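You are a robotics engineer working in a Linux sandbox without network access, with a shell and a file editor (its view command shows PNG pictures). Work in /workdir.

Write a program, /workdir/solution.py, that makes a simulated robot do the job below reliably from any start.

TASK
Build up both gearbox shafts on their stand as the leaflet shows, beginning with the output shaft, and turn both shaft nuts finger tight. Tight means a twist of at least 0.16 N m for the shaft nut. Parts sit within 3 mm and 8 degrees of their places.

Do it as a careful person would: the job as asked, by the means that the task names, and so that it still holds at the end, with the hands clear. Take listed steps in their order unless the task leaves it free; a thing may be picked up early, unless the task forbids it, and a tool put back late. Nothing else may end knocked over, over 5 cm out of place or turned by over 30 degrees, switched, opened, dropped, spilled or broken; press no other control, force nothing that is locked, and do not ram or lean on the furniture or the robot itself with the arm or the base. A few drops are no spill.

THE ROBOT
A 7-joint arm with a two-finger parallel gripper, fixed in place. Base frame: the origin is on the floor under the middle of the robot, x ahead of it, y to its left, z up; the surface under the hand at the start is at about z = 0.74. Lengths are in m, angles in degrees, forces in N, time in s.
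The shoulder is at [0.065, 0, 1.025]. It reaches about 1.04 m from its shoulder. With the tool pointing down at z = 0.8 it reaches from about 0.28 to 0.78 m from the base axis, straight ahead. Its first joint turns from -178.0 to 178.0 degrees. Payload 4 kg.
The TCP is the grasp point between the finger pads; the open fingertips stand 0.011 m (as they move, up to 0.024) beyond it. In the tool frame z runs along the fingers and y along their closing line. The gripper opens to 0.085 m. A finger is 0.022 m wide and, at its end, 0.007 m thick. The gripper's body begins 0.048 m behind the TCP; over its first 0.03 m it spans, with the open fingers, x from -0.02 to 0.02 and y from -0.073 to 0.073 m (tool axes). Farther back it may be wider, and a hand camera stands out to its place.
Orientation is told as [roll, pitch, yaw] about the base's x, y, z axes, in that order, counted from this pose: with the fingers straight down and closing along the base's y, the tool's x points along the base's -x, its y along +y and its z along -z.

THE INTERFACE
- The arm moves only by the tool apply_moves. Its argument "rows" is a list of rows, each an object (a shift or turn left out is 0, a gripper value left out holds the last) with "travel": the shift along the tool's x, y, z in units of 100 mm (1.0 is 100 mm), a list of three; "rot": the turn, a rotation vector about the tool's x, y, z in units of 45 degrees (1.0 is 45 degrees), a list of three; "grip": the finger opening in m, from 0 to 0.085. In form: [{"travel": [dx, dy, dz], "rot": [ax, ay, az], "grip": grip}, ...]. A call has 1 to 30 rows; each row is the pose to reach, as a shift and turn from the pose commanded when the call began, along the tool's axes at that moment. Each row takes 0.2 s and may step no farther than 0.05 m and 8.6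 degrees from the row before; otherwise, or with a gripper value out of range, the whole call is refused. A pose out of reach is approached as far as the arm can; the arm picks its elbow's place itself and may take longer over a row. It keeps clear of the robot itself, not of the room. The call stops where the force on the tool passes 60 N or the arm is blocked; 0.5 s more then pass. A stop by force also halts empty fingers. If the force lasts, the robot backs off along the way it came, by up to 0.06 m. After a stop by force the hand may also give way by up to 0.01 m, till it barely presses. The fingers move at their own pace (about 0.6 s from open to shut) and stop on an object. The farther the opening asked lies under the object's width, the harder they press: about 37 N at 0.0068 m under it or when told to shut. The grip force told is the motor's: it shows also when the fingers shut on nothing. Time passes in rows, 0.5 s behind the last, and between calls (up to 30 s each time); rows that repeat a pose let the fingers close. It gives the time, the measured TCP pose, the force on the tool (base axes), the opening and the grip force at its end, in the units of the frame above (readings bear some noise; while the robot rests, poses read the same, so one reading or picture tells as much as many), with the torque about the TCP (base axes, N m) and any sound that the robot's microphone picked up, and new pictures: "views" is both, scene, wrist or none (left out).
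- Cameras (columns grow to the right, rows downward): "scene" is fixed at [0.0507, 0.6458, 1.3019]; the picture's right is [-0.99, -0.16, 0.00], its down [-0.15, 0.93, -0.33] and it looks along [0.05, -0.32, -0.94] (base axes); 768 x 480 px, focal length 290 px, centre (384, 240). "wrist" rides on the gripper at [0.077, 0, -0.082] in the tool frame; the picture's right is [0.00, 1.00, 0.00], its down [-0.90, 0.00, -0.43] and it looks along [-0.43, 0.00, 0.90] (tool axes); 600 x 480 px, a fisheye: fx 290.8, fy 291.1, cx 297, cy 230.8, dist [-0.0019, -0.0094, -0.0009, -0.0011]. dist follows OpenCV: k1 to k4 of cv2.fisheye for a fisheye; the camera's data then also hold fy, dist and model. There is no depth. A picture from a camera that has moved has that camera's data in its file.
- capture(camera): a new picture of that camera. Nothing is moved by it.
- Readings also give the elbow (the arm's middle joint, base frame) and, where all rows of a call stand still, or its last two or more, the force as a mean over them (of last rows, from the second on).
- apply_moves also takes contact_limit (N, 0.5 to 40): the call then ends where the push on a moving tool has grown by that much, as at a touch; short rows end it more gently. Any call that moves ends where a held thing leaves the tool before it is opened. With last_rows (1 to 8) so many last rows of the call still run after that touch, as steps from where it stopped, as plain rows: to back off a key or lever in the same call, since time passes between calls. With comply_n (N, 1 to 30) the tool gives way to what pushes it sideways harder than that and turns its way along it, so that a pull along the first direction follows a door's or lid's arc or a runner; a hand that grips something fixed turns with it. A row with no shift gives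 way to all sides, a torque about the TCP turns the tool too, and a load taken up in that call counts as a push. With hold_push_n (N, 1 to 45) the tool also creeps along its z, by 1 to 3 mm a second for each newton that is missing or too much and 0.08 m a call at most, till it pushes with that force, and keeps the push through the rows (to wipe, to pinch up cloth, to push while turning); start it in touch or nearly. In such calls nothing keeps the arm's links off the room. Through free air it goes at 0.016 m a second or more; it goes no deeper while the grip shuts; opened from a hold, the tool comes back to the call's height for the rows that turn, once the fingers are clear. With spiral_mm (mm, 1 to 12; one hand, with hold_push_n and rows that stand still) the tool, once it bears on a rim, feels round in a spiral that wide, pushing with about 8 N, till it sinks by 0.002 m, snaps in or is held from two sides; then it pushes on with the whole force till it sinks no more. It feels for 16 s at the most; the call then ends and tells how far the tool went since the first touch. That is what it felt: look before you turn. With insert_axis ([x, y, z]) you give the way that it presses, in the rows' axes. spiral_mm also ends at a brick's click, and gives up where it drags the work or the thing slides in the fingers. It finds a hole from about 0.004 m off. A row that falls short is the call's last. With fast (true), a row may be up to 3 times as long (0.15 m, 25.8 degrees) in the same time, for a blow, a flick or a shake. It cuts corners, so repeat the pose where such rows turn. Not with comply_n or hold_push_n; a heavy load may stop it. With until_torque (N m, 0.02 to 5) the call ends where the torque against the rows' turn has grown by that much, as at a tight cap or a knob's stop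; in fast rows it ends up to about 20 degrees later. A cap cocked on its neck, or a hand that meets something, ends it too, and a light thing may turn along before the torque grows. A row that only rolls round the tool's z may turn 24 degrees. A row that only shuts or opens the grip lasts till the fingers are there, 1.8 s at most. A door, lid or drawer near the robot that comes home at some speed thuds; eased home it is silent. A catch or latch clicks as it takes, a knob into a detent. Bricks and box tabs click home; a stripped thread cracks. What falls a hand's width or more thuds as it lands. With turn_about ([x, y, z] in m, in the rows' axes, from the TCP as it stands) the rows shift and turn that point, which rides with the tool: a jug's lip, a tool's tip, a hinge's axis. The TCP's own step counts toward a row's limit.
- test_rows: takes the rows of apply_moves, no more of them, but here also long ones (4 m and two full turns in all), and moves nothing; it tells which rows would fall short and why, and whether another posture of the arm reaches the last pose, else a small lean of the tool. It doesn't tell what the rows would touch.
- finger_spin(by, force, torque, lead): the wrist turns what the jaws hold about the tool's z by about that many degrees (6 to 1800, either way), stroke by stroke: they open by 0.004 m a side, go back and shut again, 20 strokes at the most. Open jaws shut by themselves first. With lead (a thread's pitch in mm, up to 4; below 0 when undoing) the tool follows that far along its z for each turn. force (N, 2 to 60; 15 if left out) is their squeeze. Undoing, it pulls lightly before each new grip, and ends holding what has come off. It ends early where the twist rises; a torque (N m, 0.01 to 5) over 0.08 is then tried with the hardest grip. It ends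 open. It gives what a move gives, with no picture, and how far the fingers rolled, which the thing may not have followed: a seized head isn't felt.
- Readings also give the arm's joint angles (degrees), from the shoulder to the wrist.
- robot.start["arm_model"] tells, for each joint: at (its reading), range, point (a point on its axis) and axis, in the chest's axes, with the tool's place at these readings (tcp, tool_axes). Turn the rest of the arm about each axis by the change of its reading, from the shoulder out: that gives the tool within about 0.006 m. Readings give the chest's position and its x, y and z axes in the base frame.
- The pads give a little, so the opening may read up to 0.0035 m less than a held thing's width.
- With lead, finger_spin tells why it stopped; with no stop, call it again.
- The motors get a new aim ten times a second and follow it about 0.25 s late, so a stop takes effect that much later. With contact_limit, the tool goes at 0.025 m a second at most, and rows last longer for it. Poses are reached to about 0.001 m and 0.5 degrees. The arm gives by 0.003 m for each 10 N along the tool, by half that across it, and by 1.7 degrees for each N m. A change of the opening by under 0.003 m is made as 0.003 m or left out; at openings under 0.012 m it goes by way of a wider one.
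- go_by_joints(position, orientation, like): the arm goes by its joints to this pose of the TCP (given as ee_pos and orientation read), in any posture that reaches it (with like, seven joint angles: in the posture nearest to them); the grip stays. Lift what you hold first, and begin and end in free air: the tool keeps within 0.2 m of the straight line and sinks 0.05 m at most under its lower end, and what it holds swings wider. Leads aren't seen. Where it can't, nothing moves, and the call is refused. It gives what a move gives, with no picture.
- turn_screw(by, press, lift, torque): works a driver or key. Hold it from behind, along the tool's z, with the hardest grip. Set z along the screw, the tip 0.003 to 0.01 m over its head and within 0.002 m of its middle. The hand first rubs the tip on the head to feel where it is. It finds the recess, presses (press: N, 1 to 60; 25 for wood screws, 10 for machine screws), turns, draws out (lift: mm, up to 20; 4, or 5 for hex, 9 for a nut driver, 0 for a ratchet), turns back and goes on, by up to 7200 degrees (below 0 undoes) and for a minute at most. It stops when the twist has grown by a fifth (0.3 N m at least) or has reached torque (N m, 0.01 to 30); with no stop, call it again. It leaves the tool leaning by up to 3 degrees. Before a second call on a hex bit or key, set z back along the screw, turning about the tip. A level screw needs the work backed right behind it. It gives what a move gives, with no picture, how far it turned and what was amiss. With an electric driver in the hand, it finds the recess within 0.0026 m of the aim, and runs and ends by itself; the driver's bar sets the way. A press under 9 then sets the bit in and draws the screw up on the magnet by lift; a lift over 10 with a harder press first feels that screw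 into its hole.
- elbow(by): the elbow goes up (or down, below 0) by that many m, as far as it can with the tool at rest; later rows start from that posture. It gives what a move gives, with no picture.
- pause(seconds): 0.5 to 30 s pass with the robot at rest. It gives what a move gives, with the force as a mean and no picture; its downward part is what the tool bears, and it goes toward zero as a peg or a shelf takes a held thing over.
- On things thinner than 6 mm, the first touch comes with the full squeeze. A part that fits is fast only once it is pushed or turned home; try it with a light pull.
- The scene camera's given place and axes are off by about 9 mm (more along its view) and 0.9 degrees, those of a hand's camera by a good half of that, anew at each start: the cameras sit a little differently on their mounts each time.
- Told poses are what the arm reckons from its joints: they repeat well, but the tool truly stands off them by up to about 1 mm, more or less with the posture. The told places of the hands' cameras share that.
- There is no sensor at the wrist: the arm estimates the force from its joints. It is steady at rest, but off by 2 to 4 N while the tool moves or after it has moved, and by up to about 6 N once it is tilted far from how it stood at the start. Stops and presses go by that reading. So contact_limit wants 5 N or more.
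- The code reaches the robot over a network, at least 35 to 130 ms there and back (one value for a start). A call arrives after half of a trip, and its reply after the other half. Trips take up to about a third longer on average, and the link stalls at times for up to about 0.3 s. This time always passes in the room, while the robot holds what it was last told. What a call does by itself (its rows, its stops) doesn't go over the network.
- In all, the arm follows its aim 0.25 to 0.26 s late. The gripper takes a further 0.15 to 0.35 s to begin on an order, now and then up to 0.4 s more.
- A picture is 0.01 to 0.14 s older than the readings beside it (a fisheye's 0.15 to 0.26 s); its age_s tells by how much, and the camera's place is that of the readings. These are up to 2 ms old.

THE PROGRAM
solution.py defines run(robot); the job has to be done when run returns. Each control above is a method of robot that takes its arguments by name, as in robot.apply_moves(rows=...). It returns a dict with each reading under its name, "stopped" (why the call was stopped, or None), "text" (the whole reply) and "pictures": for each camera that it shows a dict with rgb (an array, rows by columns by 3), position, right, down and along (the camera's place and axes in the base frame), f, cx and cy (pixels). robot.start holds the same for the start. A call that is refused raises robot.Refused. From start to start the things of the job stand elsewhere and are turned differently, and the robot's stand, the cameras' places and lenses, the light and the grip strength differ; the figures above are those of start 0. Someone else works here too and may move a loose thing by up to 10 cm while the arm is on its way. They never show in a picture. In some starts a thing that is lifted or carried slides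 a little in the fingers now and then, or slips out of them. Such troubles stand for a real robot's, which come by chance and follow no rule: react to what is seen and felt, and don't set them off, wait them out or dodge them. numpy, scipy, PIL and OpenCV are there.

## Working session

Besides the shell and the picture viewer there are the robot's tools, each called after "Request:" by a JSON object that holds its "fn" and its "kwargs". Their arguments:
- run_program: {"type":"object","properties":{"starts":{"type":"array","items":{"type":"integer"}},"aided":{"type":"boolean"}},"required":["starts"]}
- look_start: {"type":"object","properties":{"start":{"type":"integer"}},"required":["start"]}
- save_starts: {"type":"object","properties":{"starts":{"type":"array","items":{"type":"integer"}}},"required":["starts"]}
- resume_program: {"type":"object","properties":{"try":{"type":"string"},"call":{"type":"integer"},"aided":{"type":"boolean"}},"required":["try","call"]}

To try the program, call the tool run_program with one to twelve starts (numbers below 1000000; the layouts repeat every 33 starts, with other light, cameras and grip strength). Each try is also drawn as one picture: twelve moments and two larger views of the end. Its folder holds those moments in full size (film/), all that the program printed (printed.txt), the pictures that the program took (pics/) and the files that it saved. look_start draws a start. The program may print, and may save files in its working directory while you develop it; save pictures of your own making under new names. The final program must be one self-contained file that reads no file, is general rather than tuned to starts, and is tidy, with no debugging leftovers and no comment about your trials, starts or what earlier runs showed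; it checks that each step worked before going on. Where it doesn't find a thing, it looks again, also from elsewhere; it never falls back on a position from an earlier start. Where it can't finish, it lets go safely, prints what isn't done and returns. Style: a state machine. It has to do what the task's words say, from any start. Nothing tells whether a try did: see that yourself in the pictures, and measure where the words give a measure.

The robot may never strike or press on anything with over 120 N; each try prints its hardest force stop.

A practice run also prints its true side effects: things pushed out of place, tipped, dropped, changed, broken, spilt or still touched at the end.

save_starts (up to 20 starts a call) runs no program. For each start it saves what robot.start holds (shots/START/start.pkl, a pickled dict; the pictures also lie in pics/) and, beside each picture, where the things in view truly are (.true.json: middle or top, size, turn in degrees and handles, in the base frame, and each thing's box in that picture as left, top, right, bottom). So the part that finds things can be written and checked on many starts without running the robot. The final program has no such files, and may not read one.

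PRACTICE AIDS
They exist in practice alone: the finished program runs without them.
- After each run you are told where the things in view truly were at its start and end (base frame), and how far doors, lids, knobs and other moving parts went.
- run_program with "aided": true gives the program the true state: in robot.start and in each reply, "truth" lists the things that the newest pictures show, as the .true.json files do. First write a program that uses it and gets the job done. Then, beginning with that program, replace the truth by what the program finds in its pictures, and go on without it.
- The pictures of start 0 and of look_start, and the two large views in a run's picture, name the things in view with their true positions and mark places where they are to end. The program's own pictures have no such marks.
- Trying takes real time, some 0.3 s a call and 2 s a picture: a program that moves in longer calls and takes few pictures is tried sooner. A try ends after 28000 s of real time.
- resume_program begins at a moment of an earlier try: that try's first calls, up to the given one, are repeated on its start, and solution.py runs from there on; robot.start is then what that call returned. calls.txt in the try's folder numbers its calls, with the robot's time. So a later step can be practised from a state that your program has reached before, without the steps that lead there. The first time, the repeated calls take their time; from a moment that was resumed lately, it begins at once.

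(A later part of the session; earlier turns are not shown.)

Request:
{"fn": "run_program", "kwargs": {"starts": [111,112,113,114,115,116,117,118,119,120,121]}}

```text
start 111: the program ran to its end; ended at 991 s after 465 calls; force stops 0; side effects: none; picture: runs/026_start111/film.png
truly, at the start (base frame, m): ball bearing middle [0.222, 0.461, 0.759], turned -131.0 degrees; needle bush middle [0.428, 0.664, 0.762], turned -102.0 degrees; green ringed gear middle [0.533, 0.495, 0.77], turned -154.0 degrees; baulk ring middle [0.136, 0.49, 0.756], turned -60.0 degrees; synchro hub middle [0.32, 0.51, 0.764], turned -51.0 degrees; baulk ring middle [0.266, 0.577, 0.756], turned -51.0 degrees; needle bush middle [0.428, 0.557, 0.77], turned -47.0 degrees; orange ringed gear middle [0.357, 0.726, 0.764], turned 100.0 degrees; ball bearing middle [0.609, 0.414, 0.758], turned 17.0 degrees; ball bearing middle [0.38, 0.209, 0.759], turned 29.0 degrees; yellow ringed pinion middle [0.614, -0.12, 0.759], turned -10.0 degrees; spacer sleeve middle [0.477, 0.045, 0.756], turned 21.0 degrees; red ringed pinion middle [0.65, 0.112, 0.761], turned -103.0 degrees; spacer sleeve middle [0.55, -0.054, 0.754], turned 140.0 degrees; blue ringed pinion middle [0.551, 0.077, 0.761], turned 18.0 degrees; ball bearing middle [0.683, 0.337, 0.755], turned -85.0 degrees
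truly, at the end (base frame, m): ball bearing middle [0.561, 0.258, 0.882], turned -177.0 degrees; green ringed gear middle [0.476, 0.364, 0.807], turned -153.0 degrees; synchro hub middle [0.476, 0.364, 0.837], turned -76.0 degrees; orange ringed gear middle [0.477, 0.364, 0.867], turned 63.0 degrees; ball bearing middle [0.476, 0.364, 0.893], turned 38.0 degrees; yellow ringed pinion middle [0.561, 0.258, 0.798], turned 6.0 degrees; red ringed pinion middle [0.561, 0.258, 0.832], turned -78.0 degrees; blue ringed pinion middle [0.562, 0.258, 0.866], turned 33.0 degrees; ball bearing middle [0.562, 0.258, 0.781], turned -100.0 degrees; shaft nut middle [0.476, 0.364, 0.908], turned -116.0 degrees; shaft nut middle [0.561, 0.258, 0.898], turned 163.0 degrees; shaft stand middle [0.519, 0.311, 0.832], turned -51.0 degrees; brown kit board middle [0.495, 0.292, 0.746], turned -51.0 degrees
Both shafts are built up and their nuts are tight.

start 112: the program ran to its end; ended at 1094 s after 524 calls; force stops 0; side effects: none; picture: runs/026_start112/film.png
truly, at the start (base frame, m): ball bearing middle [0.451, 0.148, 0.759], turned 44.0 degrees; needle bush middle [0.416, 0.326, 0.77], turned 102.0 degrees; green ringed gear middle [0.681, 0.382, 0.77], turned 17.0 degrees; baulk ring middle [0.453, 0.634, 0.755], turned 72.0 degrees; synchro hub middle [0.494, 0.516, 0.764], turned 30.0 degrees; baulk ring middle [0.416, 0.396, 0.756], turned -11.0 degrees; needle bush middle [0.741, 0.251, 0.756], turned -97.0 degrees; orange ringed gear middle [0.682, 0.604, 0.77], turned -127.0 degrees; ball bearing middle [0.569, 0.396, 0.759], turned 129.0 degrees; ball bearing middle [0.357, -0.061, 0.758], turned -33.0 degrees; yellow ringed pinion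 middle [0.661, -0.237, 0.757], turned -169.0 degrees; spacer sleeve middle [0.405, -0.218, 0.756], turned 127.0 degrees; red ringed pinion middle [0.672, 0.117, 0.761], turned -95.0 degrees; spacer sleeve middle [0.644, -0.041, 0.76], turned 135.0 degrees; blue ringed pinion middle [0.361, 0.091, 0.758], turned 90.0 degrees; ball bearing middle [0.474, -0.079, 0.759], turned 137.0 degrees
truly, at the end (base frame, m): ball bearing middle [0.575, 0.269, 0.893], turned 43.0 degrees; green ringed gear middle [0.575, 0.268, 0.807], turned 9.0 degrees; synchro hub middle [0.575, 0.268, 0.837], turned 4.0 degrees; orange ringed gear middle [0.575, 0.268, 0.867], turned -139.0 degrees; ball bearing middle [0.565, 0.133, 0.882], turned 10.0 degrees; yellow ringed pinion middle [0.566, 0.132, 0.798], turned -92.0 degrees; red ringed pinion middle [0.566, 0.133, 0.832], turned -92.0 degrees; blue ringed pinion middle [0.565, 0.133, 0.866], turned 90.0 degrees; ball bearing middle [0.565, 0.133, 0.781], turned 151.0 degrees; shaft nut middle [0.566, 0.133, 0.898], turned 60.0 degrees; shaft nut middle [0.575, 0.268, 0.908], turned -163.0 degrees; shaft stand middle [0.57, 0.201, 0.832], turned -94.0 degrees; brown kit board middle [0.54, 0.203, 0.746], turned -94.0 degrees
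Both shafts are built up and their nuts are tight.

start 113: the program ran to its end; ended at 1034 s after 485 calls; force stops 0; side effects: none; picture: runs/026_start113/film.png
truly, at the start (base frame, m): ball bearing middle [0.301, 0.254, 0.759], turned 29.0 degrees; needle bush middle [0.116, 0.466, 0.77], turned -138.0 degrees; green ringed gear middle [0.378, 0.545, 0.77], turned -15.0 degrees; baulk ring middle [0.064, 0.513, 0.756], turned 128.0 degrees; synchro hub middle [0.194, 0.597, 0.764], turned -173.0 degrees; baulk ring middle [0.196, 0.346, 0.756], turned -63.0 degrees; needle bush middle [0.565, 0.396, 0.77], turned 166.0 degrees; orange ringed gear middle [0.266, 0.728, 0.764], turned -57.0 degrees; ball bearing middle [0.385, 0.275, 0.759], turned 130.0 degrees; ball bearing middle [0.354, 0.159, 0.755], turned 116.0 degrees; yellow ringed pinion middle [0.687, -0.029, 0.761], turned -17.0 degrees; spacer sleeve middle [0.633, 0.073, 0.76], turned 176.0 degrees; red ringed pinion middle [0.541, -0.006, 0.761], turned 123.0 degrees; spacer sleeve middle [0.599, 0.186, 0.76], turned -41.0 degrees; blue ringed pinion middle [0.797, 0.133, 0.761], turned -23.0 degrees; ball bearing middle [0.459, 0.057, 0.756], turned -161.0 degrees
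truly, at the end (base frame, m): ball bearing middle [0.425, 0.379, 0.893], turned 1.0 degrees; green ringed gear middle [0.425, 0.379, 0.807], turned -27.0 degrees; synchro hub middle [0.425, 0.379, 0.837], turned 154.0 degrees; orange ringed gear middle [0.425, 0.379, 0.867], turned -106.0 degrees; ball bearing middle [0.52, 0.282, 0.781], turned 116.0 degrees; yellow ringed pinion middle [0.52, 0.282, 0.798], turned 21.0 degrees; red ringed pinion middle [0.52, 0.282, 0.832], turned 159.0 degrees; blue ringed pinion middle [0.52, 0.282, 0.866], turned -6.0 degrees; ball bearing middle [0.52, 0.282, 0.882], turned -156.0 degrees; shaft nut middle [0.424, 0.379, 0.908], turned 34.0 degrees; shaft nut middle [0.52, 0.282, 0.898], turned -156.0 degrees; shaft stand middle [0.472, 0.33, 0.832], turned -46.0 degrees; brown kit board middle [0.451, 0.309, 0.746], turned -46.0 degrees
Both shafts are built up and their nuts are tight.

start 114: the program ran to its end; ended at 964 s after 447 calls; force stops 0; side effects: none; picture: runs/026_start114/film.png
truly, at the start (base frame, m): ball bearing middle [0.102, 0.518, 0.759], turned -103.0 degrees; needle bush middle [0.047, 0.456, 0.758], turned -155.0 degrees; green ringed gear middle [0.302, 0.409, 0.77], turned 134.0 degrees; baulk ring middle [0.182, 0.446, 0.756], turned 70.0 degrees; synchro hub middle [0.256, 0.287, 0.764], turned -64.0 degrees; baulk ring middle [0.158, 0.605, 0.754], turned 20.0 degrees; needle bush middle [0.417, 0.539, 0.77], turned -37.0 degrees; orange ringed gear middle [0.229, 0.676, 0.764], turned 28.0 degrees; ball bearing middle [0.131, 0.372, 0.757], turned -147.0 degrees; ball bearing middle [0.283, 0.183, 0.756], turned -141.0 degrees; yellow ringed pinion middle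 [0.414, 0.051, 0.761], turned 82.0 degrees; spacer sleeve middle [0.794, 0.107, 0.754], turned -111.0 degrees; red ringed pinion middle [0.515, 0.1, 0.761], turned 159.0 degrees; spacer sleeve middle [0.712, 0.207, 0.754], turned 163.0 degrees; blue ringed pinion middle [0.658, 0.258, 0.759], turned -142.0 degrees; ball bearing middle [0.487, 0.442, 0.759], turned -135.0 degrees
truly, at the end (base frame, m): ball bearing middle [0.497, 0.241, 0.882], turned -165.0 degrees; green ringed gear middle [0.41, 0.345, 0.807], turned 121.0 degrees; synchro hub middle [0.41, 0.345, 0.837], turned -71.0 degrees; orange ringed gear middle [0.41, 0.345, 0.867], turned -30.0 degrees; ball bearing middle [0.497, 0.241, 0.781], turned -176.0 degrees; ball bearing middle [0.41, 0.345, 0.893], turned -148.0 degrees; yellow ringed pinion middle [0.497, 0.241, 0.798], turned 105.0 degrees; red ringed pinion middle [0.497, 0.241, 0.832], turned 177.0 degrees; blue ringed pinion middle [0.497, 0.241, 0.866], turned -138.0 degrees; shaft nut middle [0.497, 0.241, 0.898], turned 157.0 degrees; shaft nut middle [0.41, 0.345, 0.908], turned 33.0 degrees; shaft stand middle [0.454, 0.293, 0.832], turned -50.0 degrees; brown kit board middle [0.43, 0.274, 0.746], turned -50.0 degrees; gearbox shaft set leaflet middle [0.753, 0.451, 0.873], turned -54.0 degrees
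Both shafts are built up and their nuts are tight.

start 115: the program ran to its end; ended at 1045 s after 510 calls; force stops 0; side effects: none; picture: runs/026_start115/film.png
truly, at the start (base frame, m): ball bearing middle [0.429, 0.149, 0.759], turned 7.0 degrees; needle bush middle [0.259, 0.673, 0.77], turned -1.0 degrees; green ringed gear middle [0.292, 0.375, 0.77], turned -7.0 degrees; baulk ring middle [0.102, 0.546, 0.756], turned -79.0 degrees; synchro hub middle [0.291, 0.53, 0.764], turned -48.0 degrees; baulk ring middle [0.213, 0.579, 0.756], turned 89.0 degrees; needle bush middle [0.39, 0.613, 0.77], turned -136.0 degrees; orange ringed gear middle [0.369, 0.709, 0.764], turned -5.0 degrees; ball bearing middle [0.349, 0.466, 0.759], turned -48.0 degrees; ball bearing middle [0.373, 0.287, 0.759], turned 170.0 degrees; yellow ringed pinion middle [0.735, -0.035, 0.756], turned -111.0 degrees; spacer sleeve middle [0.686, 0.084, 0.76], turned -5.0 degrees; red ringed pinion middle [0.823, 0.092, 0.761], turned 118.0 degrees; spacer sleeve middle [0.804, 0.209, 0.756], turned 172.0 degrees; blue ringed pinion middle [0.723, 0.258, 0.761], turned 76.0 degrees; ball bearing middle [0.62, 0.379, 0.759], turned 28.0 degrees
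truly, at the end (base frame, m): ball bearing middle [0.545, 0.29, 0.882], turned 17.0 degrees; green ringed gear middle [0.455, 0.391, 0.807], turned -26.0 degrees; synchro hub middle [0.455, 0.392, 0.837], turned -75.0 degrees; orange ringed gear middle [0.454, 0.392, 0.867], turned -14.0 degrees; ball bearing middle [0.454, 0.392, 0.893], turned -173.0 degrees; yellow ringed pinion middle [0.546, 0.29, 0.798], turned -54.0 degrees; red ringed pinion middle [0.546, 0.291, 0.832], turned 134.0 degrees; blue ringed pinion middle [0.546, 0.29, 0.866], turned 78.0 degrees; ball bearing middle [0.546, 0.29, 0.781], turned 31.0 degrees; shaft nut middle [0.546, 0.29, 0.898], turned -116.0 degrees; shaft nut middle [0.455, 0.392, 0.908], turned -47.0 degrees; shaft stand middle [0.5, 0.341, 0.832], turned -48.0 degrees; brown kit board middle [0.478, 0.321, 0.746], turned -48.0 degrees
Both shafts are built up and their nuts are tight.

start 116: the program ran to its end; ended at 996 s after 446 calls; force stops 0; side effects: none; picture: runs/026_start116/film.png
truly, at the start (base frame, m): ball bearing middle [0.25, 0.483, 0.759], turned 172.0 degrees; needle bush middle [0.503, 0.578, 0.77], turned -51.0 degrees; green ringed gear middle [0.276, 0.666, 0.77], turned -149.0 degrees; baulk ring middle [0.123, 0.674, 0.756], turned 73.0 degrees; synchro hub middle [0.323, 0.577, 0.764], turned -46.0 degrees; baulk ring middle [0.16, 0.548, 0.756], turned -96.0 degrees; needle bush middle [0.386, 0.806, 0.755], turned 129.0 degrees; orange ringed gear middle [0.223, 0.815, 0.765], turned -58.0 degrees; ball bearing middle [0.287, 0.353, 0.757], turned 174.0 degrees; ball bearing middle [0.566, 0.225, 0.759], turned -97.0 degrees; yellow ringed pinion middle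 [0.441, 0.164, 0.756], turned 54.0 degrees; spacer sleeve middle [0.402, 0.253, 0.76], turned -15.0 degrees; red ringed pinion middle [0.562, 0.502, 0.761], turned 49.0 degrees; spacer sleeve middle [0.471, 0.284, 0.76], turned -146.0 degrees; blue ringed pinion middle [0.637, 0.171, 0.761], turned 143.0 degrees; ball bearing middle [0.606, 0.352, 0.759], turned 106.0 degrees
truly, at the end (base frame, m): green ringed gear middle [0.421, 0.501, 0.807], turned -166.0 degrees; synchro hub middle [0.421, 0.501, 0.837], turned -61.0 degrees; baulk ring middle [0.421, 0.501, 0.824], turned -123.0 degrees; orange ringed gear middle [0.421, 0.502, 0.867], turned -93.0 degrees; ball bearing middle [0.421, 0.502, 0.893], turned 93.0 degrees; ball bearing middle [0.51, 0.399, 0.882], turned -77.0 degrees; yellow ringed pinion middle [0.51, 0.399, 0.798], turned 65.0 degrees; red ringed pinion middle [0.51, 0.399, 0.832], turned 46.0 degrees; blue ringed pinion middle [0.51, 0.399, 0.866], turned 176.0 degrees; ball bearing middle [0.51, 0.399, 0.781], turned 118.0 degrees; shaft nut middle [0.51, 0.399, 0.898], turned -102.0 degrees; shaft nut middle [0.421, 0.501, 0.908], turned 76.0 degrees; shaft stand middle [0.466, 0.45, 0.832], turned -49.0 degrees; brown kit board middle [0.443, 0.43, 0.746], turned -49.0 degrees
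Both shafts are built up and their nuts are tight.

start 117: the program ran to its end; ended at 958 s after 446 calls; force stops 0; side effects: none; picture: runs/026_start117/film.png
truly, at the start (base frame, m): ball bearing middle [0.075, 0.695, 0.758], turned 142.0 degrees; needle bush middle [-0.107, 0.549, 0.756], turned -119.0 degrees; green ringed gear middle [0.219, 0.359, 0.77], turned 67.0 degrees; baulk ring middle [-0.012, 0.501, 0.756], turned -164.0 degrees; synchro hub middle [0.197, 0.531, 0.764], turned -121.0 degrees; baulk ring middle [0.019, 0.611, 0.756], turned -93.0 degrees; needle bush middle [0.26, 0.711, 0.755], turned -39.0 degrees; orange ringed gear middle [0.119, 0.767, 0.764], turned 129.0 degrees; ball bearing middle [0.465, 0.478, 0.759], turned 67.0 degrees; ball bearing middle [0.409, 0.126, 0.759], turned -129.0 degrees; yellow ringed pinion middle [0.613, 0.005, 0.756], turned 150.0 degrees; spacer sleeve middle [0.573, 0.275, 0.76], turned 108.0 degrees; red ringed pinion middle [0.544, 0.398, 0.761], turned -115.0 degrees; spacer sleeve middle [0.664, 0.309, 0.76], turned -179.0 degrees; blue ringed pinion middle [0.61, 0.177, 0.761], turned -89.0 degrees; ball bearing middle [0.335, 0.239, 0.759], turned 133.0 degrees
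truly, at the end (base frame, m): ball bearing middle [0.429, 0.351, 0.882], turned 87.0 degrees; green ringed gear middle [0.327, 0.441, 0.807], turned 63.0 degrees; synchro hub middle [0.326, 0.44, 0.837], turned -136.0 degrees; orange ringed gear middle [0.326, 0.441, 0.867], turned 92.0 degrees; ball bearing middle [0.429, 0.351, 0.781], turned -109.0 degrees; yellow ringed pinion middle [0.429, 0.351, 0.798], turned -137.0 degrees; red ringed pinion middle [0.429, 0.351, 0.832], turned -110.0 degrees; blue ringed pinion middle [0.429, 0.351, 0.866], turned -62.0 degrees; ball bearing middle [0.326, 0.44, 0.893], turned 160.0 degrees; shaft nut middle [0.429, 0.351, 0.898], turned -135.0 degrees; shaft nut middle [0.326, 0.441, 0.908], turned 141.0 degrees; shaft stand middle [0.378, 0.396, 0.832], turned -41.0 degrees; brown kit board middle [0.358, 0.373, 0.746], turned -41.0 degrees; gearbox shaft set leaflet middle [0.565, 0.616, 0.873], turned -40.0 degrees
Both shafts are built up and their nuts are tight.

start 118: the program ran to its end; ended at 1161 s after 567 calls; force stops 0; side effects: none; picture: runs/026_start118/film.png
truly, at the start (base frame, m): ball bearing middle [0.444, 0.294, 0.759], turned -5.0 degrees; needle bush middle [0.623, 0.441, 0.77], turned 107.0 degrees; green ringed gear middle [0.733, 0.048, 0.77], turned 178.0 degrees; baulk ring middle [0.537, 0.323, 0.756], turned -5.0 degrees; synchro hub middle [0.483, 0.144, 0.764], turned 76.0 degrees; baulk ring middle [0.551, 0.428, 0.756], turned -65.0 degrees; needle bush middle [0.762, 0.431, 0.755], turned 89.0 degrees; orange ringed gear middle [0.66, 0.541, 0.765], turned -108.0 degrees; ball bearing middle [0.745, 0.206, 0.756], turned 99.0 degrees; ball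 bearing middle [0.453, 0.022, 0.759], turned -112.0 degrees; yellow ringed pinion middle [0.46, -0.319, 0.761], turned 100.0 degrees; spacer sleeve middle [0.774, -0.304, 0.754], turned 157.0 degrees; red ringed pinion middle [0.612, -0.126, 0.761], turned 114.0 degrees; spacer sleeve middle [0.684, -0.325, 0.755], turned -14.0 degrees; blue ringed pinion middle [0.514, -0.074, 0.761], turned 6.0 degrees; ball bearing middle [0.569, -0.232, 0.759], turned 8.0 degrees
truly, at the end (base frame, m): ball bearing middle [0.606, 0.172, 0.893], turned -29.0 degrees; green ringed gear middle [0.606, 0.171, 0.807], turned -167.0 degrees; baulk ring middle [0.606, 0.171, 0.824], turned -26.0 degrees; synchro hub middle [0.606, 0.171, 0.837], turned 79.0 degrees; baulk ring middle [0.606, 0.171, 0.85], turned -96.0 degrees; orange ringed gear middle [0.606, 0.172, 0.867], turned -126.0 degrees; ball bearing middle [0.614, 0.036, 0.781], turned -104.0 degrees; yellow ringed pinion middle [0.614, 0.036, 0.798], turned 139.0 degrees; spacer sleeve middle [0.614, 0.036, 0.849], turned -164.0 degrees; red ringed pinion middle [0.614, 0.035, 0.832], turned 136.0 degrees; spacer sleeve middle [0.614, 0.036, 0.815], turned 55.0 degrees; blue ringed pinion middle [0.614, 0.036, 0.866], turned 21.0 degrees; ball bearing middle [0.613, 0.035, 0.882], turned 45.0 degrees; shaft nut middle [0.606, 0.171, 0.908], turned -42.0 degrees; shaft nut middle [0.614, 0.036, 0.898], turned -138.0 degrees; shaft stand middle [0.61, 0.103, 0.832], turned -87.0 degrees
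Both shafts are built up and their nuts are tight.

start 119: the program ran to its end; ended at 1339 s after 650 calls; force stops 0; side effects: none; picture: runs/026_start119/film.png
truly, at the start (base frame, m): ball bearing middle [0.561, 0.465, 0.759], turned -116.0 degrees; needle bush middle [0.212, 0.464, 0.77], turned 43.0 degrees; green ringed gear middle [0.284, 0.319, 0.77], turned 165.0 degrees; baulk ring middle [0.124, 0.481, 0.756], turned -70.0 degrees; synchro hub middle [0.388, 0.56, 0.764], turned 29.0 degrees; baulk ring middle [0.061, 0.572, 0.755], turned -3.0 degrees; needle bush middle [0.398, 0.703, 0.755], turned 135.0 degrees; orange ringed gear middle [0.268, 0.771, 0.764], turned 80.0 degrees; ball bearing middle [0.41, 0.285, 0.759], turned 108.0 degrees; ball bearing middle [0.833, 0.178, 0.759], turned -49.0 degrees; yellow ringed pinion middle [0.604, 0.014, 0.761], turned 100.0 degrees; spacer sleeve middle [0.644, -0.059, 0.754], turned 62.0 degrees; red ringed pinion middle [0.507, 0.12, 0.761], turned -180.0 degrees; spacer sleeve middle [0.757, 0.22, 0.76], turned -125.0 degrees; blue ringed pinion middle [0.646, 0.159, 0.761], turned -46.0 degrees; ball bearing middle [0.595, 0.25, 0.759], turned -84.0 degrees
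truly, at the end (base frame, m): green ringed gear middle [0.425, 0.429, 0.807], turned 157.0 degrees; synchro hub middle [0.425, 0.428, 0.837], turned 18.0 degrees; orange ringed gear middle [0.425, 0.428, 0.867], turned 61.0 degrees; ball bearing middle [0.424, 0.428, 0.893], turned 118.0 degrees; ball bearing middle [0.519, 0.331, 0.882], turned -23.0 degrees; yellow ringed pinion middle [0.519, 0.331, 0.798], turned 137.0 degrees; red ringed pinion middle [0.519, 0.331, 0.832], turned -158.0 degrees; blue ringed pinion middle [0.519, 0.331, 0.866], turned -22.0 degrees; ball bearing middle [0.519, 0.331, 0.781], turned -68.0 degrees; shaft nut middle [0.519, 0.331, 0.898], turned 75.0 degrees; shaft nut middle [0.424, 0.428, 0.908], turned -32.0 degrees; shaft stand middle [0.472, 0.38, 0.832], turned -46.0 degrees; brown kit board middle [0.45, 0.359, 0.746], turned -46.0 degrees
Both shafts are built up and their nuts are tight.

start 120: the program ran to its end; ended at 999 s after 483 calls; force stops 0; side effects: none; picture: runs/026_start120/film.png
truly, at the start (base frame, m): ball bearing middle [0.319, 0.242, 0.758], turned 133.0 degrees; needle bush middle [0.263, 0.336, 0.77], turned 26.0 degrees; green ringed gear middle [0.168, 0.834, 0.764], turned 120.0 degrees; baulk ring middle [0.221, 0.564, 0.756], turned -134.0 degrees; synchro hub middle [-0.005, 0.527, 0.759], turned -129.0 degrees; baulk ring middle [0.19, 0.445, 0.756], turned 132.0 degrees; needle bush middle [0.045, 0.676, 0.77], turned 10.0 degrees; orange ringed gear middle [0.247, 0.72, 0.77], turned 67.0 degrees; ball bearing middle [0.481, 0.554, 0.755], turned -11.0 degrees; ball bearing middle [0.641, 0.387, 0.759], turned -87.0 degrees; yellow ringed pinion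 middle [0.782, 0.266, 0.759], turned 49.0 degrees; spacer sleeve middle [0.477, 0.223, 0.76], turned 27.0 degrees; red ringed pinion middle [0.553, 0.48, 0.758], turned -63.0 degrees; spacer sleeve middle [0.741, 0.308, 0.756], turned -62.0 degrees; blue ringed pinion middle [0.418, 0.273, 0.761], turned -142.0 degrees; ball bearing middle [0.528, 0.037, 0.755], turned 132.0 degrees
truly, at the end (base frame, m): ball bearing middle [0.343, 0.485, 0.893], turned 155.0 degrees; green ringed gear middle [0.343, 0.485, 0.807], turned 99.0 degrees; synchro hub middle [0.343, 0.485, 0.837], turned -136.0 degrees; orange ringed gear middle [0.343, 0.486, 0.867], turned 48.0 degrees; ball bearing middle [0.443, 0.394, 0.781], turned -73.0 degrees; yellow ringed pinion middle [0.443, 0.394, 0.798], turned 81.0 degrees; red ringed pinion middle [0.443, 0.393, 0.832], turned -71.0 degrees; blue ringed pinion middle [0.443, 0.393, 0.866], turned -129.0 degrees; ball bearing middle [0.443, 0.393, 0.882], turned 156.0 degrees; shaft nut middle [0.343, 0.485, 0.908], turned -100.0 degrees; shaft nut middle [0.443, 0.393, 0.898], turned 152.0 degrees; shaft stand middle [0.393, 0.439, 0.832], turned -43.0 degrees; brown kit board middle [0.373, 0.417, 0.746], turned -43.0 degrees; gearbox shaft set leaflet middle [0.608, 0.643, 0.873], turned -43.0 degrees
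Both shafts are built up and their nuts are tight.

start 121: the program ran to its end; ended at 1069 s after 505 calls; force stops 0; side effects: none; picture: runs/026_start121/film.png
truly, at the start (base frame, m): ball bearing middle [0.581, 0.445, 0.755], turned -102.0 degrees; needle bush middle [0.284, 0.273, 0.77], turned -159.0 degrees; green ringed gear middle [0.274, 0.38, 0.77], turned 135.0 degrees; baulk ring middle [0.1, 0.556, 0.756], turned -44.0 degrees; synchro hub middle [0.35, 0.488, 0.764], turned 32.0 degrees; baulk ring middle [0.178, 0.614, 0.756], turned 48.0 degrees; needle bush middle [0.387, 0.569, 0.77], turned 17.0 degrees; orange ringed gear middle [0.291, 0.742, 0.764], turned 77.0 degrees; ball bearing middle [0.145, 0.447, 0.759], turned 161.0 degrees; ball bearing middle [0.336, 0.23, 0.759], turned 144.0 degrees; yellow ringed pinion middle [0.434, 0.157, 0.761], turned 156.0 degrees; spacer sleeve middle [0.605, 0.034, 0.76], turned -61.0 degrees; red ringed pinion middle [0.8, 0.155, 0.761], turned 36.0 degrees; spacer sleeve middle [0.644, 0.363, 0.756], turned -167.0 degrees; blue ringed pinion middle [0.642, 0.115, 0.761], turned -48.0 degrees; ball bearing middle [0.76, 0.059, 0.759], turned 79.0 degrees
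truly, at the end (base frame, m): green ringed gear middle [0.43, 0.392, 0.807], turned 119.0 degrees; synchro hub middle [0.431, 0.393, 0.837], turned 19.0 degrees; orange ringed gear middle [0.431, 0.393, 0.867], turned 59.0 degrees; ball bearing middle [0.522, 0.292, 0.882], turned 118.0 degrees; ball bearing middle [0.43, 0.393, 0.893], turned 147.0 degrees; yellow ringed pinion middle [0.521, 0.292, 0.798], turned 160.0 degrees; red ringed pinion middle [0.522, 0.291, 0.832], turned 44.0 degrees; blue ringed pinion middle [0.522, 0.292, 0.866], turned -27.0 degrees; ball bearing middle [0.522, 0.292, 0.781], turned 108.0 degrees; shaft nut middle [0.431, 0.393, 0.908], turned -164.0 degrees; shaft nut middle [0.522, 0.292, 0.898], turned -124.0 degrees; shaft stand middle [0.476, 0.342, 0.832], turned -48.0 degrees; brown kit board middle [0.454, 0.322, 0.746], turned -48.0 degrees; gearbox shaft set leaflet middle [0.664, 0.602, 0.873], turned -46.0 degrees
Both shafts are built up and their nuts are tight.
```

Request:
{"fn": "run_program", "kwargs": {"starts": [122,123,124,125,126,127,128,129,130,131,132]}}

```text
start 122: the program ran to its end; ended at 1021 s after 464 calls; force stops 0; side effects: none; picture: runs/027_start122/film.png
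truly, at the start (base frame, m): ball bearing middle [0.514, 0.076, 0.759], turned -158.0 degrees; needle bush middle [0.499, 0.338, 0.755], turned 0.0 degrees; green ringed gear middle [0.631, 0.066, 0.77], turned -94.0 degrees; baulk ring middle [0.451, 0.25, 0.756], turned -94.0 degrees; synchro hub middle [0.53, 0.153, 0.764], turned 175.0 degrees; baulk ring middle [0.546, 0.244, 0.756], turned -94.0 degrees; needle bush middle [0.736, 0.135, 0.755], turned -98.0 degrees; orange ringed gear middle [0.681, 0.309, 0.764], turned -107.0 degrees; ball bearing middle [0.431, 0.161, 0.759], turned 154.0 degrees; ball bearing middle [0.424, -0.33, 0.759], turned -173.0 degrees; yellow ringed pinion middle [0.451, -0.461, 0.761], turned -125.0 degrees; spacer sleeve middle [0.532, -0.518, 0.76], turned -96.0 degrees; red ringed pinion middle [0.672, -0.116, 0.761], turned 4.0 degrees; spacer sleeve middle [0.424, -0.112, 0.76], turned 52.0 degrees; blue ringed pinion middle [0.659, -0.213, 0.761], turned 77.0 degrees; ball bearing middle [0.591, -0.537, 0.759], turned -9.0 degrees
truly, at the end (base frame, m): green ringed gear middle [0.556, -0.055, 0.807], turned -114.0 degrees; baulk ring middle [0.556, -0.055, 0.85], turned -128.0 degrees; synchro hub middle [0.556, -0.055, 0.837], turned 154.0 degrees; baulk ring middle [0.555, -0.055, 0.824], turned -129.0 degrees; orange ringed gear middle [0.555, -0.054, 0.867], turned -154.0 degrees; ball bearing middle [0.556, -0.055, 0.893], turned 121.0 degrees; ball bearing middle [0.547, -0.191, 0.781], turned -147.0 degrees; yellow ringed pinion middle [0.547, -0.191, 0.798], turned -90.0 degrees; red ringed pinion middle [0.547, -0.191, 0.832], turned -13.0 degrees; blue ringed pinion middle [0.547, -0.191, 0.866],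 turned 79.0 degrees; ball bearing middle [0.547, -0.191, 0.882], turned 21.0 degrees; shaft nut middle [0.556, -0.055, 0.908], turned -109.0 degrees; shaft nut middle [0.547, -0.191, 0.898], turned 59.0 degrees; shaft stand middle [0.551, -0.123, 0.832], turned -94.0 degrees; brown kit board middle [0.521, -0.121, 0.746], turned -94.0 degrees; gearbox shaft set leaflet middle [0.814, -0.162, 0.873], turned -94.0 degrees
Both shafts are built up and their nuts are tight.

start 123: the program ran to its end; ended at 993 s after 458 calls; force stops 0; side effects: none; picture: runs/027_start123/film.png
truly, at the start (base frame, m): ball bearing middle [0.335, 0.216, 0.759], turned -134.0 degrees; needle bush middle [0.201, 0.568, 0.77], turned -34.0 degrees; green ringed gear middle [0.378, 0.559, 0.77], turned -164.0 degrees; baulk ring middle [0.075, 0.473, 0.756], turned -94.0 degrees; synchro hub middle [0.231, 0.508, 0.764], turned -50.0 degrees; baulk ring middle [0.222, 0.262, 0.756], turned -25.0 degrees; needle bush middle [0.185, 0.466, 0.77], turned 28.0 degrees; orange ringed gear middle [0.303, 0.7, 0.764], turned -18.0 degrees; ball bearing middle [0.462, 0.451, 0.759], turned -110.0 degrees; ball bearing middle [0.546, 0.372, 0.759], turned 91.0 degrees; yellow ringed pinion middle [0.564, -0.133, 0.757], turned -150.0 degrees; spacer sleeve middle [0.518, -0.067, 0.76], turned 58.0 degrees; red ringed pinion middle [0.613, 0.269, 0.761], turned 24.0 degrees; spacer sleeve middle [0.772, 0.125, 0.754], turned 42.0 degrees; blue ringed pinion middle [0.661, 0.191, 0.761], turned -105.0 degrees; ball bearing middle [0.722, 0.013, 0.759], turned 176.0 degrees
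truly, at the end (base frame, m): ball bearing middle [0.389, 0.363, 0.893], turned -124.0 degrees; green ringed gear middle [0.389, 0.363, 0.807], turned 177.0 degrees; synchro hub middle [0.388, 0.363, 0.837], turned -74.0 degrees; orange ringed gear middle [0.389, 0.363, 0.867], turned -38.0 degrees; ball bearing middle [0.475, 0.258, 0.781], turned 81.0 degrees; yellow ringed pinion middle [0.475, 0.258, 0.798], turned -94.0 degrees; red ringed pinion middle [0.475, 0.258, 0.832], turned 52.0 degrees; blue ringed pinion middle [0.475, 0.258, 0.866], turned -91.0 degrees; ball bearing middle [0.476, 0.258, 0.882], turned -176.0 degrees; shaft nut middle [0.475, 0.258, 0.898], turned -119.0 degrees; shaft nut middle [0.389, 0.363, 0.908], turned 82.0 degrees; shaft stand middle [0.432, 0.311, 0.832], turned -50.0 degrees; brown kit board middle [0.409, 0.292, 0.746], turned -50.0 degrees; gearbox shaft set leaflet middle [0.668, 0.512, 0.873], turned -52.0 degrees
Both shafts are built up and their nuts are tight.

start 124: the program ran to its end; ended at 1033 s after 488 calls; force stops 0; side effects: none; picture: runs/027_start124/film.png
truly, at the start (base frame, m): ball bearing middle [0.328, 0.426, 0.759], turned 149.0 degrees; needle bush middle [0.384, 0.536, 0.77], turned 67.0 degrees; green ringed gear middle [0.469, 0.634, 0.77], turned 45.0 degrees; baulk ring middle [0.191, 0.535, 0.756], turned 99.0 degrees; synchro hub middle [0.316, 0.576, 0.764], turned 25.0 degrees; baulk ring middle [0.238, 0.696, 0.753], turned -125.0 degrees; needle bush middle [0.34, 0.658, 0.77], turned 135.0 degrees; orange ringed gear middle [0.419, 0.782, 0.764], turned -4.0 degrees; ball bearing middle [0.357, 0.302, 0.757], turned -72.0 degrees; ball bearing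 middle [0.533, 0.206, 0.759], turned 102.0 degrees; yellow ringed pinion middle [0.761, 0.227, 0.761], turned 141.0 degrees; spacer sleeve middle [0.556, 0.045, 0.755], turned -164.0 degrees; red ringed pinion middle [0.764, 0.056, 0.761], turned 138.0 degrees; spacer sleeve middle [0.684, 0.357, 0.76], turned -68.0 degrees; blue ringed pinion middle [0.703, 0.137, 0.761], turned -174.0 degrees; ball bearing middle [0.623, 0.468, 0.759], turned -18.0 degrees
truly, at the end (base frame, m): ball bearing middle [0.499, 0.441, 0.893], turned 137.0 degrees; green ringed gear middle [0.498, 0.441, 0.807], turned 28.0 degrees; synchro hub middle [0.499, 0.441, 0.837], turned -2.0 degrees; orange ringed gear middle [0.499, 0.442, 0.867], turned -12.0 degrees; ball bearing middle [0.583, 0.335, 0.882], turned -90.0 degrees; ball bearing middle [0.583, 0.335, 0.781], turned 108.0 degrees; yellow ringed pinion middle [0.583, 0.335, 0.798], turned 147.0 degrees; red ringed pinion middle [0.583, 0.334, 0.832], turned 167.0 degrees; blue ringed pinion middle [0.583, 0.335, 0.866], turned -149.0 degrees; shaft nut middle [0.499, 0.441, 0.908], turned 145.0 degrees; shaft nut middle [0.583, 0.334, 0.898], turned -47.0 degrees; shaft stand middle [0.541, 0.388, 0.832], turned -52.0 degrees; brown kit board middle [0.517, 0.369, 0.746], turned -52.0 degrees
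Both shafts are built up and their nuts are tight.

start 125: the program ran to its end; ended at 1190 s after 553 calls; force stops 0; side effects: none; picture: runs/027_start125/film.png
truly, at the start (base frame, m): ball bearing middle [0.13, 0.491, 0.759], turned 11.0 degrees; needle bush middle [0.247, 0.591, 0.77], turned 171.0 degrees; green ringed gear middle [0.318, 0.663, 0.77], turned -49.0 degrees; baulk ring middle [0.041, 0.585, 0.756], turned 66.0 degrees; synchro hub middle [0.154, 0.6, 0.764], turned -52.0 degrees; baulk ring middle [0.132, 0.729, 0.756], turned -49.0 degrees; needle bush middle [0.059, 0.689, 0.77], turned 20.0 degrees; orange ringed gear middle [0.2, 0.816, 0.77], turned 83.0 degrees; ball bearing middle [0.279, 0.338, 0.759], turned -92.0 degrees; ball bearing middle [0.426, 0.202, 0.759], turned 79.0 degrees; yellow ringed pinion middle [0.695, 0.193, 0.761], turned -64.0 degrees; spacer sleeve middle [0.625, 0.434, 0.754], turned -24.0 degrees; red ringed pinion middle [0.558, 0.482, 0.761], turned 115.0 degrees; spacer sleeve middle [0.382, 0.313, 0.76], turned -136.0 degrees; blue ringed pinion middle [0.719, 0.315, 0.759], turned 64.0 degrees; ball bearing middle [0.52, 0.142, 0.759], turned -8.0 degrees
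truly, at the end (base frame, m): ball bearing middle [0.351, 0.525, 0.893], turned -10.0 degrees; green ringed gear middle [0.351, 0.524, 0.807], turned -59.0 degrees; synchro hub middle [0.351, 0.525, 0.837], turned -70.0 degrees; orange ringed gear middle [0.351, 0.525, 0.867], turned 54.0 degrees; ball bearing middle [0.441, 0.422, 0.781], turned 95.0 degrees; yellow ringed pinion middle [0.441, 0.423, 0.798], turned -8.0 degrees; red ringed pinion middle [0.441, 0.422, 0.832], turned 124.0 degrees; blue ringed pinion middle [0.441, 0.423, 0.866], turned 95.0 degrees; ball bearing middle [0.441, 0.423, 0.882], turned 31.0 degrees; shaft nut middle [0.441, 0.422, 0.898], turned -98.0 degrees; shaft nut middle [0.351, 0.524, 0.908], turned 105.0 degrees; shaft stand middle [0.396, 0.473, 0.832], turned -49.0 degrees; brown kit board middle [0.374, 0.453, 0.746], turned -49.0 degrees
Both shafts are built up and their nuts are tight.

start 126: the program ran to its end; ended at 1411 s after 673 calls; force stops 0; side effects: none; picture: runs/027_start126/film.png
truly, at the start (base frame, m): ball bearing middle [0.037, 0.48, 0.759], turned 47.0 degrees; needle bush middle [0.1, 0.674, 0.77], turned 63.0 degrees; green ringed gear middle [0.211, 0.674, 0.77], turned -38.0 degrees; baulk ring middle [-0.085, 0.582, 0.756], turned 162.0 degrees; synchro hub middle [0.114, 0.555, 0.764], turned 61.0 degrees; baulk ring middle [0.148, 0.809, 0.755], turned 153.0 degrees; needle bush middle [0.345, 0.704, 0.755], turned 140.0 degrees; orange ringed gear middle [0.031, 0.836, 0.764], turned -29.0 degrees; ball bearing middle [0.145, 0.44, 0.759], turned 90.0 degrees; ball bearing middle [0.53, 0.086, 0.755], turned -68.0 degrees; yellow ringed pinion middle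 [0.505, 0.389, 0.761], turned 125.0 degrees; spacer sleeve middle [0.433, 0.177, 0.76], turned 61.0 degrees; red ringed pinion middle [0.399, 0.606, 0.761], turned -167.0 degrees; spacer sleeve middle [0.365, 0.333, 0.76], turned 54.0 degrees; blue ringed pinion middle [0.627, 0.408, 0.761], turned 95.0 degrees; ball bearing middle [0.253, 0.347, 0.759], turned -127.0 degrees
truly, at the end (base frame, m): ball bearing middle [0.376, 0.459, 0.781], turned 1.0 degrees; green ringed gear middle [0.269, 0.544, 0.807], turned -49.0 degrees; orange ringed gear middle [0.268, 0.544, 0.867], turned -68.0 degrees; ball bearing middle [0.376, 0.46, 0.882], turned -36.0 degrees; yellow ringed pinion middle [0.376, 0.46, 0.798], turned 137.0 degrees; red ringed pinion middle [0.376, 0.46, 0.832], turned -178.0 degrees; blue ringed pinion middle [0.376, 0.46, 0.866], turned 108.0 degrees; ball bearing middle [0.269, 0.544, 0.893], turned -121.0 degrees; shaft nut middle [0.376, 0.46, 0.898], turned 39.0 degrees; shaft nut middle [0.269, 0.544, 0.908], turned -28.0 degrees; shaft stand middle [0.322, 0.502, 0.832], turned -38.0 degrees; brown kit board middle [0.304, 0.478, 0.746], turned -38.0 degrees
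Both shafts are built up and their nuts are tight.

start 127: the program ran to its end; ended at 1107 s after 535 calls; force stops 0; side effects: none; picture: runs/027_start127/film.png
truly, at the start (base frame, m): ball bearing middle [0.382, 0.575, 0.759], turned -20.0 degrees; needle bush middle [0.257, 0.272, 0.77], turned 54.0 degrees; green ringed gear middle [0.271, 0.624, 0.77], turned -50.0 degrees; baulk ring middle [-0.054, 0.627, 0.756], turned 16.0 degrees; synchro hub middle [0.123, 0.546, 0.764], turned 140.0 degrees; baulk ring middle [0.009, 0.482, 0.755], turned 143.0 degrees; needle bush middle [0.043, 0.575, 0.77], turned -109.0 degrees; orange ringed gear middle [0.096, 0.764, 0.77], turned 97.0 degrees; ball bearing middle [0.102, 0.446, 0.759], turned -161.0 degrees; ball bearing middle [0.298, 0.196, 0.757], turned 8.0 degrees; yellow ringed pinion middle [0.466, 0.058, 0.761], turned -126.0 degrees; spacer sleeve middle [0.682, 0.233, 0.76], turned -22.0 degrees; red ringed pinion middle [0.492, 0.448, 0.761], turned 42.0 degrees; spacer sleeve middle [0.522, 0.335, 0.76], turned -98.0 degrees; blue ringed pinion middle [0.444, 0.52, 0.759], turned -31.0 degrees; ball bearing middle [0.485, 0.186, 0.759], turned 110.0 degrees
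truly, at the end (base frame, m): green ringed gear middle [0.291, 0.478, 0.807], turned -66.0 degrees; synchro hub middle [0.29, 0.478, 0.837], turned 108.0 degrees; orange ringed gear middle [0.291, 0.478, 0.867], turned 69.0 degrees; ball bearing middle [0.29, 0.478, 0.893], turned 173.0 degrees; ball bearing middle [0.388, 0.383, 0.781], turned 34.0 degrees; yellow ringed pinion middle [0.388, 0.383, 0.798], turned -83.0 degrees; red ringed pinion middle [0.388, 0.383, 0.832], turned 41.0 degrees; blue ringed pinion middle [0.388, 0.383, 0.866], turned -40.0 degrees; ball bearing middle [0.388, 0.383, 0.882], turned 133.0 degrees; shaft nut middle [0.291, 0.478, 0.908], turned -8.0 degrees; shaft nut middle [0.388, 0.383, 0.898], turned -59.0 degrees; shaft stand middle [0.339, 0.43, 0.832], turned -44.0 degrees; brown kit board middle [0.318, 0.409, 0.746], turned -44.0 degrees; gearbox shaft set leaflet middle [0.491, 0.701, 0.873], turned -48.0 degrees
Both shafts are built up and their nuts are tight.

start 128: the program ran to its end; ended at 989 s after 448 calls; force stops 0; side effects: none; picture: runs/027_start128/film.png
truly, at the start (base frame, m): ball bearing middle [0.397, 0.314, 0.759], turned -85.0 degrees; needle bush middle [0.378, 0.373, 0.77], turned -5.0 degrees; green ringed gear middle [0.503, 0.326, 0.77], turned -15.0 degrees; baulk ring middle [0.381, 0.553, 0.753], turned 37.0 degrees; synchro hub middle [0.678, 0.15, 0.761], turned -3.0 degrees; baulk ring middle [0.482, 0.548, 0.756], turned 171.0 degrees; needle bush middle [0.644, 0.272, 0.77], turned -88.0 degrees; orange ringed gear middle [0.62, 0.518, 0.77], turned 42.0 degrees; ball bearing middle [0.456, 0.446, 0.759], turned -177.0 degrees; ball bearing middle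 [0.558, -0.299, 0.756], turned 64.0 degrees; yellow ringed pinion middle [0.4, 0.053, 0.761], turned -142.0 degrees; spacer sleeve middle [0.438, -0.259, 0.76], turned -25.0 degrees; red ringed pinion middle [0.366, 0.161, 0.761], turned 159.0 degrees; spacer sleeve middle [0.347, -0.026, 0.754], turned -171.0 degrees; blue ringed pinion middle [0.611, -0.058, 0.761], turned 12.0 degrees; ball bearing middle [0.66, 0.051, 0.759], turned 83.0 degrees
truly, at the end (base frame, m): ball bearing middle [0.533, 0.201, 0.781], turned -111.0 degrees; green ringed gear middle [0.533, 0.202, 0.807], turned -21.0 degrees; baulk ring middle [0.533, 0.201, 0.85], turned -15.0 degrees; synchro hub middle [0.533, 0.201, 0.837], turned 13.0 degrees; baulk ring middle [0.533, 0.201, 0.824], turned 143.0 degrees; orange ringed gear middle [0.533, 0.201, 0.867], turned 25.0 degrees; ball bearing middle [0.546, 0.065, 0.882], turned 143.0 degrees; ball bearing middle [0.546, 0.065, 0.781], turned 127.0 degrees; yellow ringed pinion middle [0.546, 0.065, 0.798], turned -134.0 degrees; red ringed pinion middle [0.546, 0.065, 0.832], turned 138.0 degrees; spacer sleeve middle [0.546, 0.065, 0.815], turned -144.0 degrees; blue ringed pinion middle [0.546, 0.066, 0.866], turned 29.0 degrees; ball bearing middle [0.533, 0.201, 0.893], turned 141.0 degrees; shaft nut middle [0.546, 0.065, 0.898], turned 91.0 degrees; shaft nut middle [0.533, 0.201, 0.908], turned 58.0 degrees; shaft stand middle [0.539, 0.133, 0.832], turned -85.0 degrees
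Both shafts are built up and their nuts are tight.

start 129: the program ran to its end; ended at 1078 s after 516 calls; force stops 0; side effects: none; picture: runs/027_start129/film.png
truly, at the start (base frame, m): ball bearing middle [0.111, 0.514, 0.757], turned -174.0 degrees; needle bush middle [0.026, 0.667, 0.755], turned 42.0 degrees; green ringed gear middle [0.443, 0.646, 0.767], turned 39.0 degrees; baulk ring middle [0.252, 0.387, 0.756], turned -9.0 degrees; synchro hub middle [0.264, 0.668, 0.764], turned -142.0 degrees; baulk ring middle [0.139, 0.695, 0.756], turned -86.0 degrees; needle bush middle [0.336, 0.712, 0.77], turned 15.0 degrees; orange ringed gear middle [0.275, 0.843, 0.763], turned -176.0 degrees; ball bearing middle [0.188, 0.606, 0.759], turned 178.0 degrees; ball bearing middle [0.398, 0.164, 0.756], turned -53.0 degrees; yellow ringed pinion middle [0.653, 0.07, 0.761], turned 129.0 degrees; spacer sleeve middle [0.487, 0.074, 0.76], turned -56.0 degrees; red ringed pinion middle [0.596, 0.195, 0.761], turned -43.0 degrees; spacer sleeve middle [0.748, 0.179, 0.76], turned -85.0 degrees; blue ringed pinion middle [0.319, 0.26, 0.758], turned 34.0 degrees; ball bearing middle [0.688, 0.281, 0.759], turned -117.0 degrees
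truly, at the end (base frame, m): ball bearing middle [0.4, 0.475, 0.893], turned 177.0 degrees; green ringed gear middle [0.4, 0.475, 0.807], turned 36.0 degrees; baulk ring middle [0.4, 0.475, 0.824], turned -12.0 degrees; synchro hub middle [0.4, 0.475, 0.837], turned -163.0 degrees; baulk ring middle [0.4, 0.476, 0.85], turned -116.0 degrees; orange ringed gear middle [0.4, 0.476, 0.867], turned -163.0 degrees; ball bearing middle [0.4, 0.475, 0.781], turned 157.0 degrees; ball bearing middle [0.487, 0.37, 0.882], turned -38.0 degrees; yellow ringed pinion middle [0.487, 0.371, 0.798], turned 162.0 degrees; spacer sleeve middle [0.487, 0.37, 0.815], turned -31.0 degrees; red ringed pinion middle [0.487, 0.371, 0.832], turned -31.0 degrees; blue ringed pinion middle [0.487, 0.371, 0.866], turned 32.0 degrees; ball bearing middle [0.487, 0.37, 0.781], turned -96.0 degrees; shaft nut middle [0.487, 0.37, 0.898], turned -123.0 degrees; shaft nut middle [0.4, 0.475, 0.908], turned -89.0 degrees; shaft stand middle [0.443, 0.423, 0.832], turned -50.0 degrees
Both shafts are built up and their nuts are tight.

start 130: the program ran to its end; ended at 1242 s after 572 calls; force stops 0; side effects: none; picture: runs/027_start130/film.png
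truly, at the start (base frame, m): ball bearing middle [0.4, 0.524, 0.756], turned 53.0 degrees; needle bush middle [0.424, 0.449, 0.77], turned 112.0 degrees; green ringed gear middle [0.682, 0.331, 0.77], turned -85.0 degrees; baulk ring middle [0.438, 0.21, 0.756], turned -169.0 degrees; synchro hub middle [0.733, 0.554, 0.76], turned -54.0 degrees; baulk ring middle [0.506, 0.485, 0.756], turned -53.0 degrees; needle bush middle [0.514, 0.137, 0.77], turned 45.0 degrees; orange ringed gear middle [0.681, 0.434, 0.77], turned 13.0 degrees; ball bearing middle [0.586, 0.322, 0.759], turned -85.0 degrees; ball bearing middle [0.735, -0.036, 0.759], turned 173.0 degrees; yellow ringed pinion middle [0.729, -0.124, 0.761], turned 14.0 degrees; spacer sleeve middle [0.472, -0.29, 0.757], turned -15.0 degrees; red ringed pinion middle [0.449, -0.011, 0.759], turned 3.0 degrees; spacer sleeve middle [0.806, -0.222, 0.755], turned 17.0 degrees; blue ringed pinion middle [0.616, -0.277, 0.761], turned -167.0 degrees; ball bearing middle [0.749, 0.172, 0.759], turned -103.0 degrees
truly, at the end (base frame, m): ball bearing middle [0.639, 0.064, 0.882], turned 39.0 degrees; green ringed gear middle [0.626, 0.199, 0.807], turned -99.0 degrees; baulk ring middle [0.626, 0.199, 0.824], turned 176.0 degrees; synchro hub middle [0.627, 0.199, 0.837], turned -104.0 degrees; baulk ring middle [0.627, 0.199, 0.85], turned -85.0 degrees; orange ringed gear middle [0.627, 0.199, 0.867], turned -2.0 degrees; ball bearing middle [0.627, 0.199, 0.893], turned -98.0 degrees; ball bearing middle [0.639, 0.064, 0.781], turned -164.0 degrees; yellow ringed pinion middle [0.639, 0.064, 0.798], turned 19.0 degrees; spacer sleeve middle [0.639, 0.064, 0.849], turned 25.0 degrees; red ringed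 pinion middle [0.639, 0.064, 0.832], turned 13.0 degrees; spacer sleeve middle [0.639, 0.064, 0.815], turned 44.0 degrees; blue ringed pinion middle [0.639, 0.064, 0.866], turned -126.0 degrees; ball bearing middle [0.626, 0.199, 0.781], turned -98.0 degrees; shaft nut middle [0.627, 0.199, 0.908], turned 101.0 degrees; shaft nut middle [0.639, 0.064, 0.898], turned 154.0 degrees
Both shafts are built up and their nuts are tight.

start 131: the program ran to its end; ended at 964 s after 446 calls; force stops 0; side effects: none; picture: runs/027_start131/film.png
truly, at the start (base frame, m): ball bearing middle [0.42, 0.225, 0.759], turned 42.0 degrees; needle bush middle [0.075, 0.454, 0.77], turned -54.0 degrees; green ringed gear middle [0.415, 0.539, 0.77], turned -121.0 degrees; baulk ring middle [0.131, 0.383, 0.755], turned -138.0 degrees; synchro hub middle [0.291, 0.438, 0.764], turned -38.0 degrees; baulk ring middle [0.185, 0.598, 0.756], turned -57.0 degrees; needle bush middle [0.485, 0.477, 0.77], turned -131.0 degrees; orange ringed gear middle [0.268, 0.666, 0.77], turned 30.0 degrees; ball bearing middle [0.317, 0.194, 0.758], turned -123.0 degrees; ball bearing middle [0.635, 0.003, 0.759], turned -39.0 degrees; yellow ringed pinion middle [0.664, 0.273, 0.761], turned -27.0 degrees; spacer sleeve middle [0.568, 0.2, 0.76], turned -134.0 degrees; red ringed pinion middle [0.413, 0.086, 0.757], turned -119.0 degrees; spacer sleeve middle [0.751, -0.002, 0.756], turned -60.0 degrees; blue ringed pinion middle [0.6, 0.38, 0.759], turned 119.0 degrees; ball bearing middle [0.754, 0.227, 0.756], turned -100.0 degrees
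truly, at the end (base frame, m): green ringed gear middle [0.419, 0.369, 0.807], turned -134.0 degrees; synchro hub middle [0.42, 0.369, 0.837], turned -50.0 degrees; orange ringed gear middle [0.419, 0.368, 0.867], turned 3.0 degrees; ball bearing middle [0.42, 0.369, 0.893], turned -118.0 degrees; ball bearing middle [0.515, 0.271, 0.882], turned -5.0 degrees; yellow ringed pinion middle [0.515, 0.271, 0.798], turned -22.0 degrees; red ringed pinion middle [0.515, 0.271, 0.832], turned -113.0 degrees; blue ringed pinion middle [0.515, 0.271, 0.866], turned 95.0 degrees; ball bearing middle [0.515, 0.272, 0.781], turned -82.0 degrees; shaft nut middle [0.42, 0.368, 0.908], turned 31.0 degrees; shaft nut middle [0.515, 0.271, 0.898], turned 126.0 degrees; shaft stand middle [0.467, 0.32, 0.832], turned -46.0 degrees; brown kit board middle [0.446, 0.299, 0.746], turned -46.0 degrees; gearbox shaft set leaflet middle [0.713, 0.498, 0.873], turned -41.0 degrees
Both shafts are built up and their nuts are tight.

start 132: the program ran to its end; ended at 965 s after 449 calls; force stops 0; side effects: none; picture: runs/027_start132/film.png
truly, at the start (base frame, m): ball bearing middle [0.198, 0.357, 0.759], turned -15.0 degrees; needle bush middle [0.115, 0.451, 0.77], turned 41.0 degrees; green ringed gear middle [0.287, 0.596, 0.77], turned -44.0 degrees; baulk ring middle [0.05, 0.674, 0.756], turned 73.0 degrees; synchro hub middle [0.122, 0.615, 0.764], turned 20.0 degrees; baulk ring middle [0.091, 0.518, 0.756], turned -58.0 degrees; needle bush middle [0.191, 0.673, 0.77], turned -49.0 degrees; orange ringed gear middle [0.167, 0.758, 0.77], turned -149.0 degrees; ball bearing middle [0.204, 0.476, 0.759], turned -27.0 degrees; ball bearing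 middle [0.371, 0.241, 0.759], turned 41.0 degrees; yellow ringed pinion middle [0.483, 0.118, 0.761], turned -41.0 degrees; spacer sleeve middle [0.39, 0.123, 0.756], turned 87.0 degrees; red ringed pinion middle [0.473, 0.486, 0.761], turned 154.0 degrees; spacer sleeve middle [0.298, 0.284, 0.76], turned 99.0 degrees; blue ringed pinion middle [0.634, 0.149, 0.761], turned -155.0 degrees; ball bearing middle [0.586, 0.271, 0.759], turned 72.0 degrees
truly, at the end (base frame, m): ball bearing middle [0.33, 0.461, 0.893], turned -24.0 degrees; green ringed gear middle [0.331, 0.46, 0.807], turned -55.0 degrees; orange ringed gear middle [0.33, 0.461, 0.867], turned -165.0 degrees; ball bearing middle [0.428, 0.365, 0.781], turned 55.0 degrees; yellow ringed pinion middle [0.428, 0.365, 0.798], turned -10.0 degrees; red ringed pinion middle [0.428, 0.365, 0.832], turned 152.0 degrees; blue ringed pinion middle [0.428, 0.365, 0.866], turned -124.0 degrees; ball bearing middle [0.428, 0.365, 0.882], turned 88.0 degrees; shaft nut middle [0.428, 0.365, 0.898], turned -136.0 degrees; shaft nut middle [0.33, 0.46, 0.908], turned -30.0 degrees; shaft stand middle [0.379, 0.413, 0.832], turned -44.0 degrees; brown kit board middle [0.358, 0.391, 0.746], turned -44.0 degrees; gearbox shaft set leaflet middle [0.508, 0.716, 0.873], turned -52.0 degrees
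Both shafts are built up and their nuts are tight.
```

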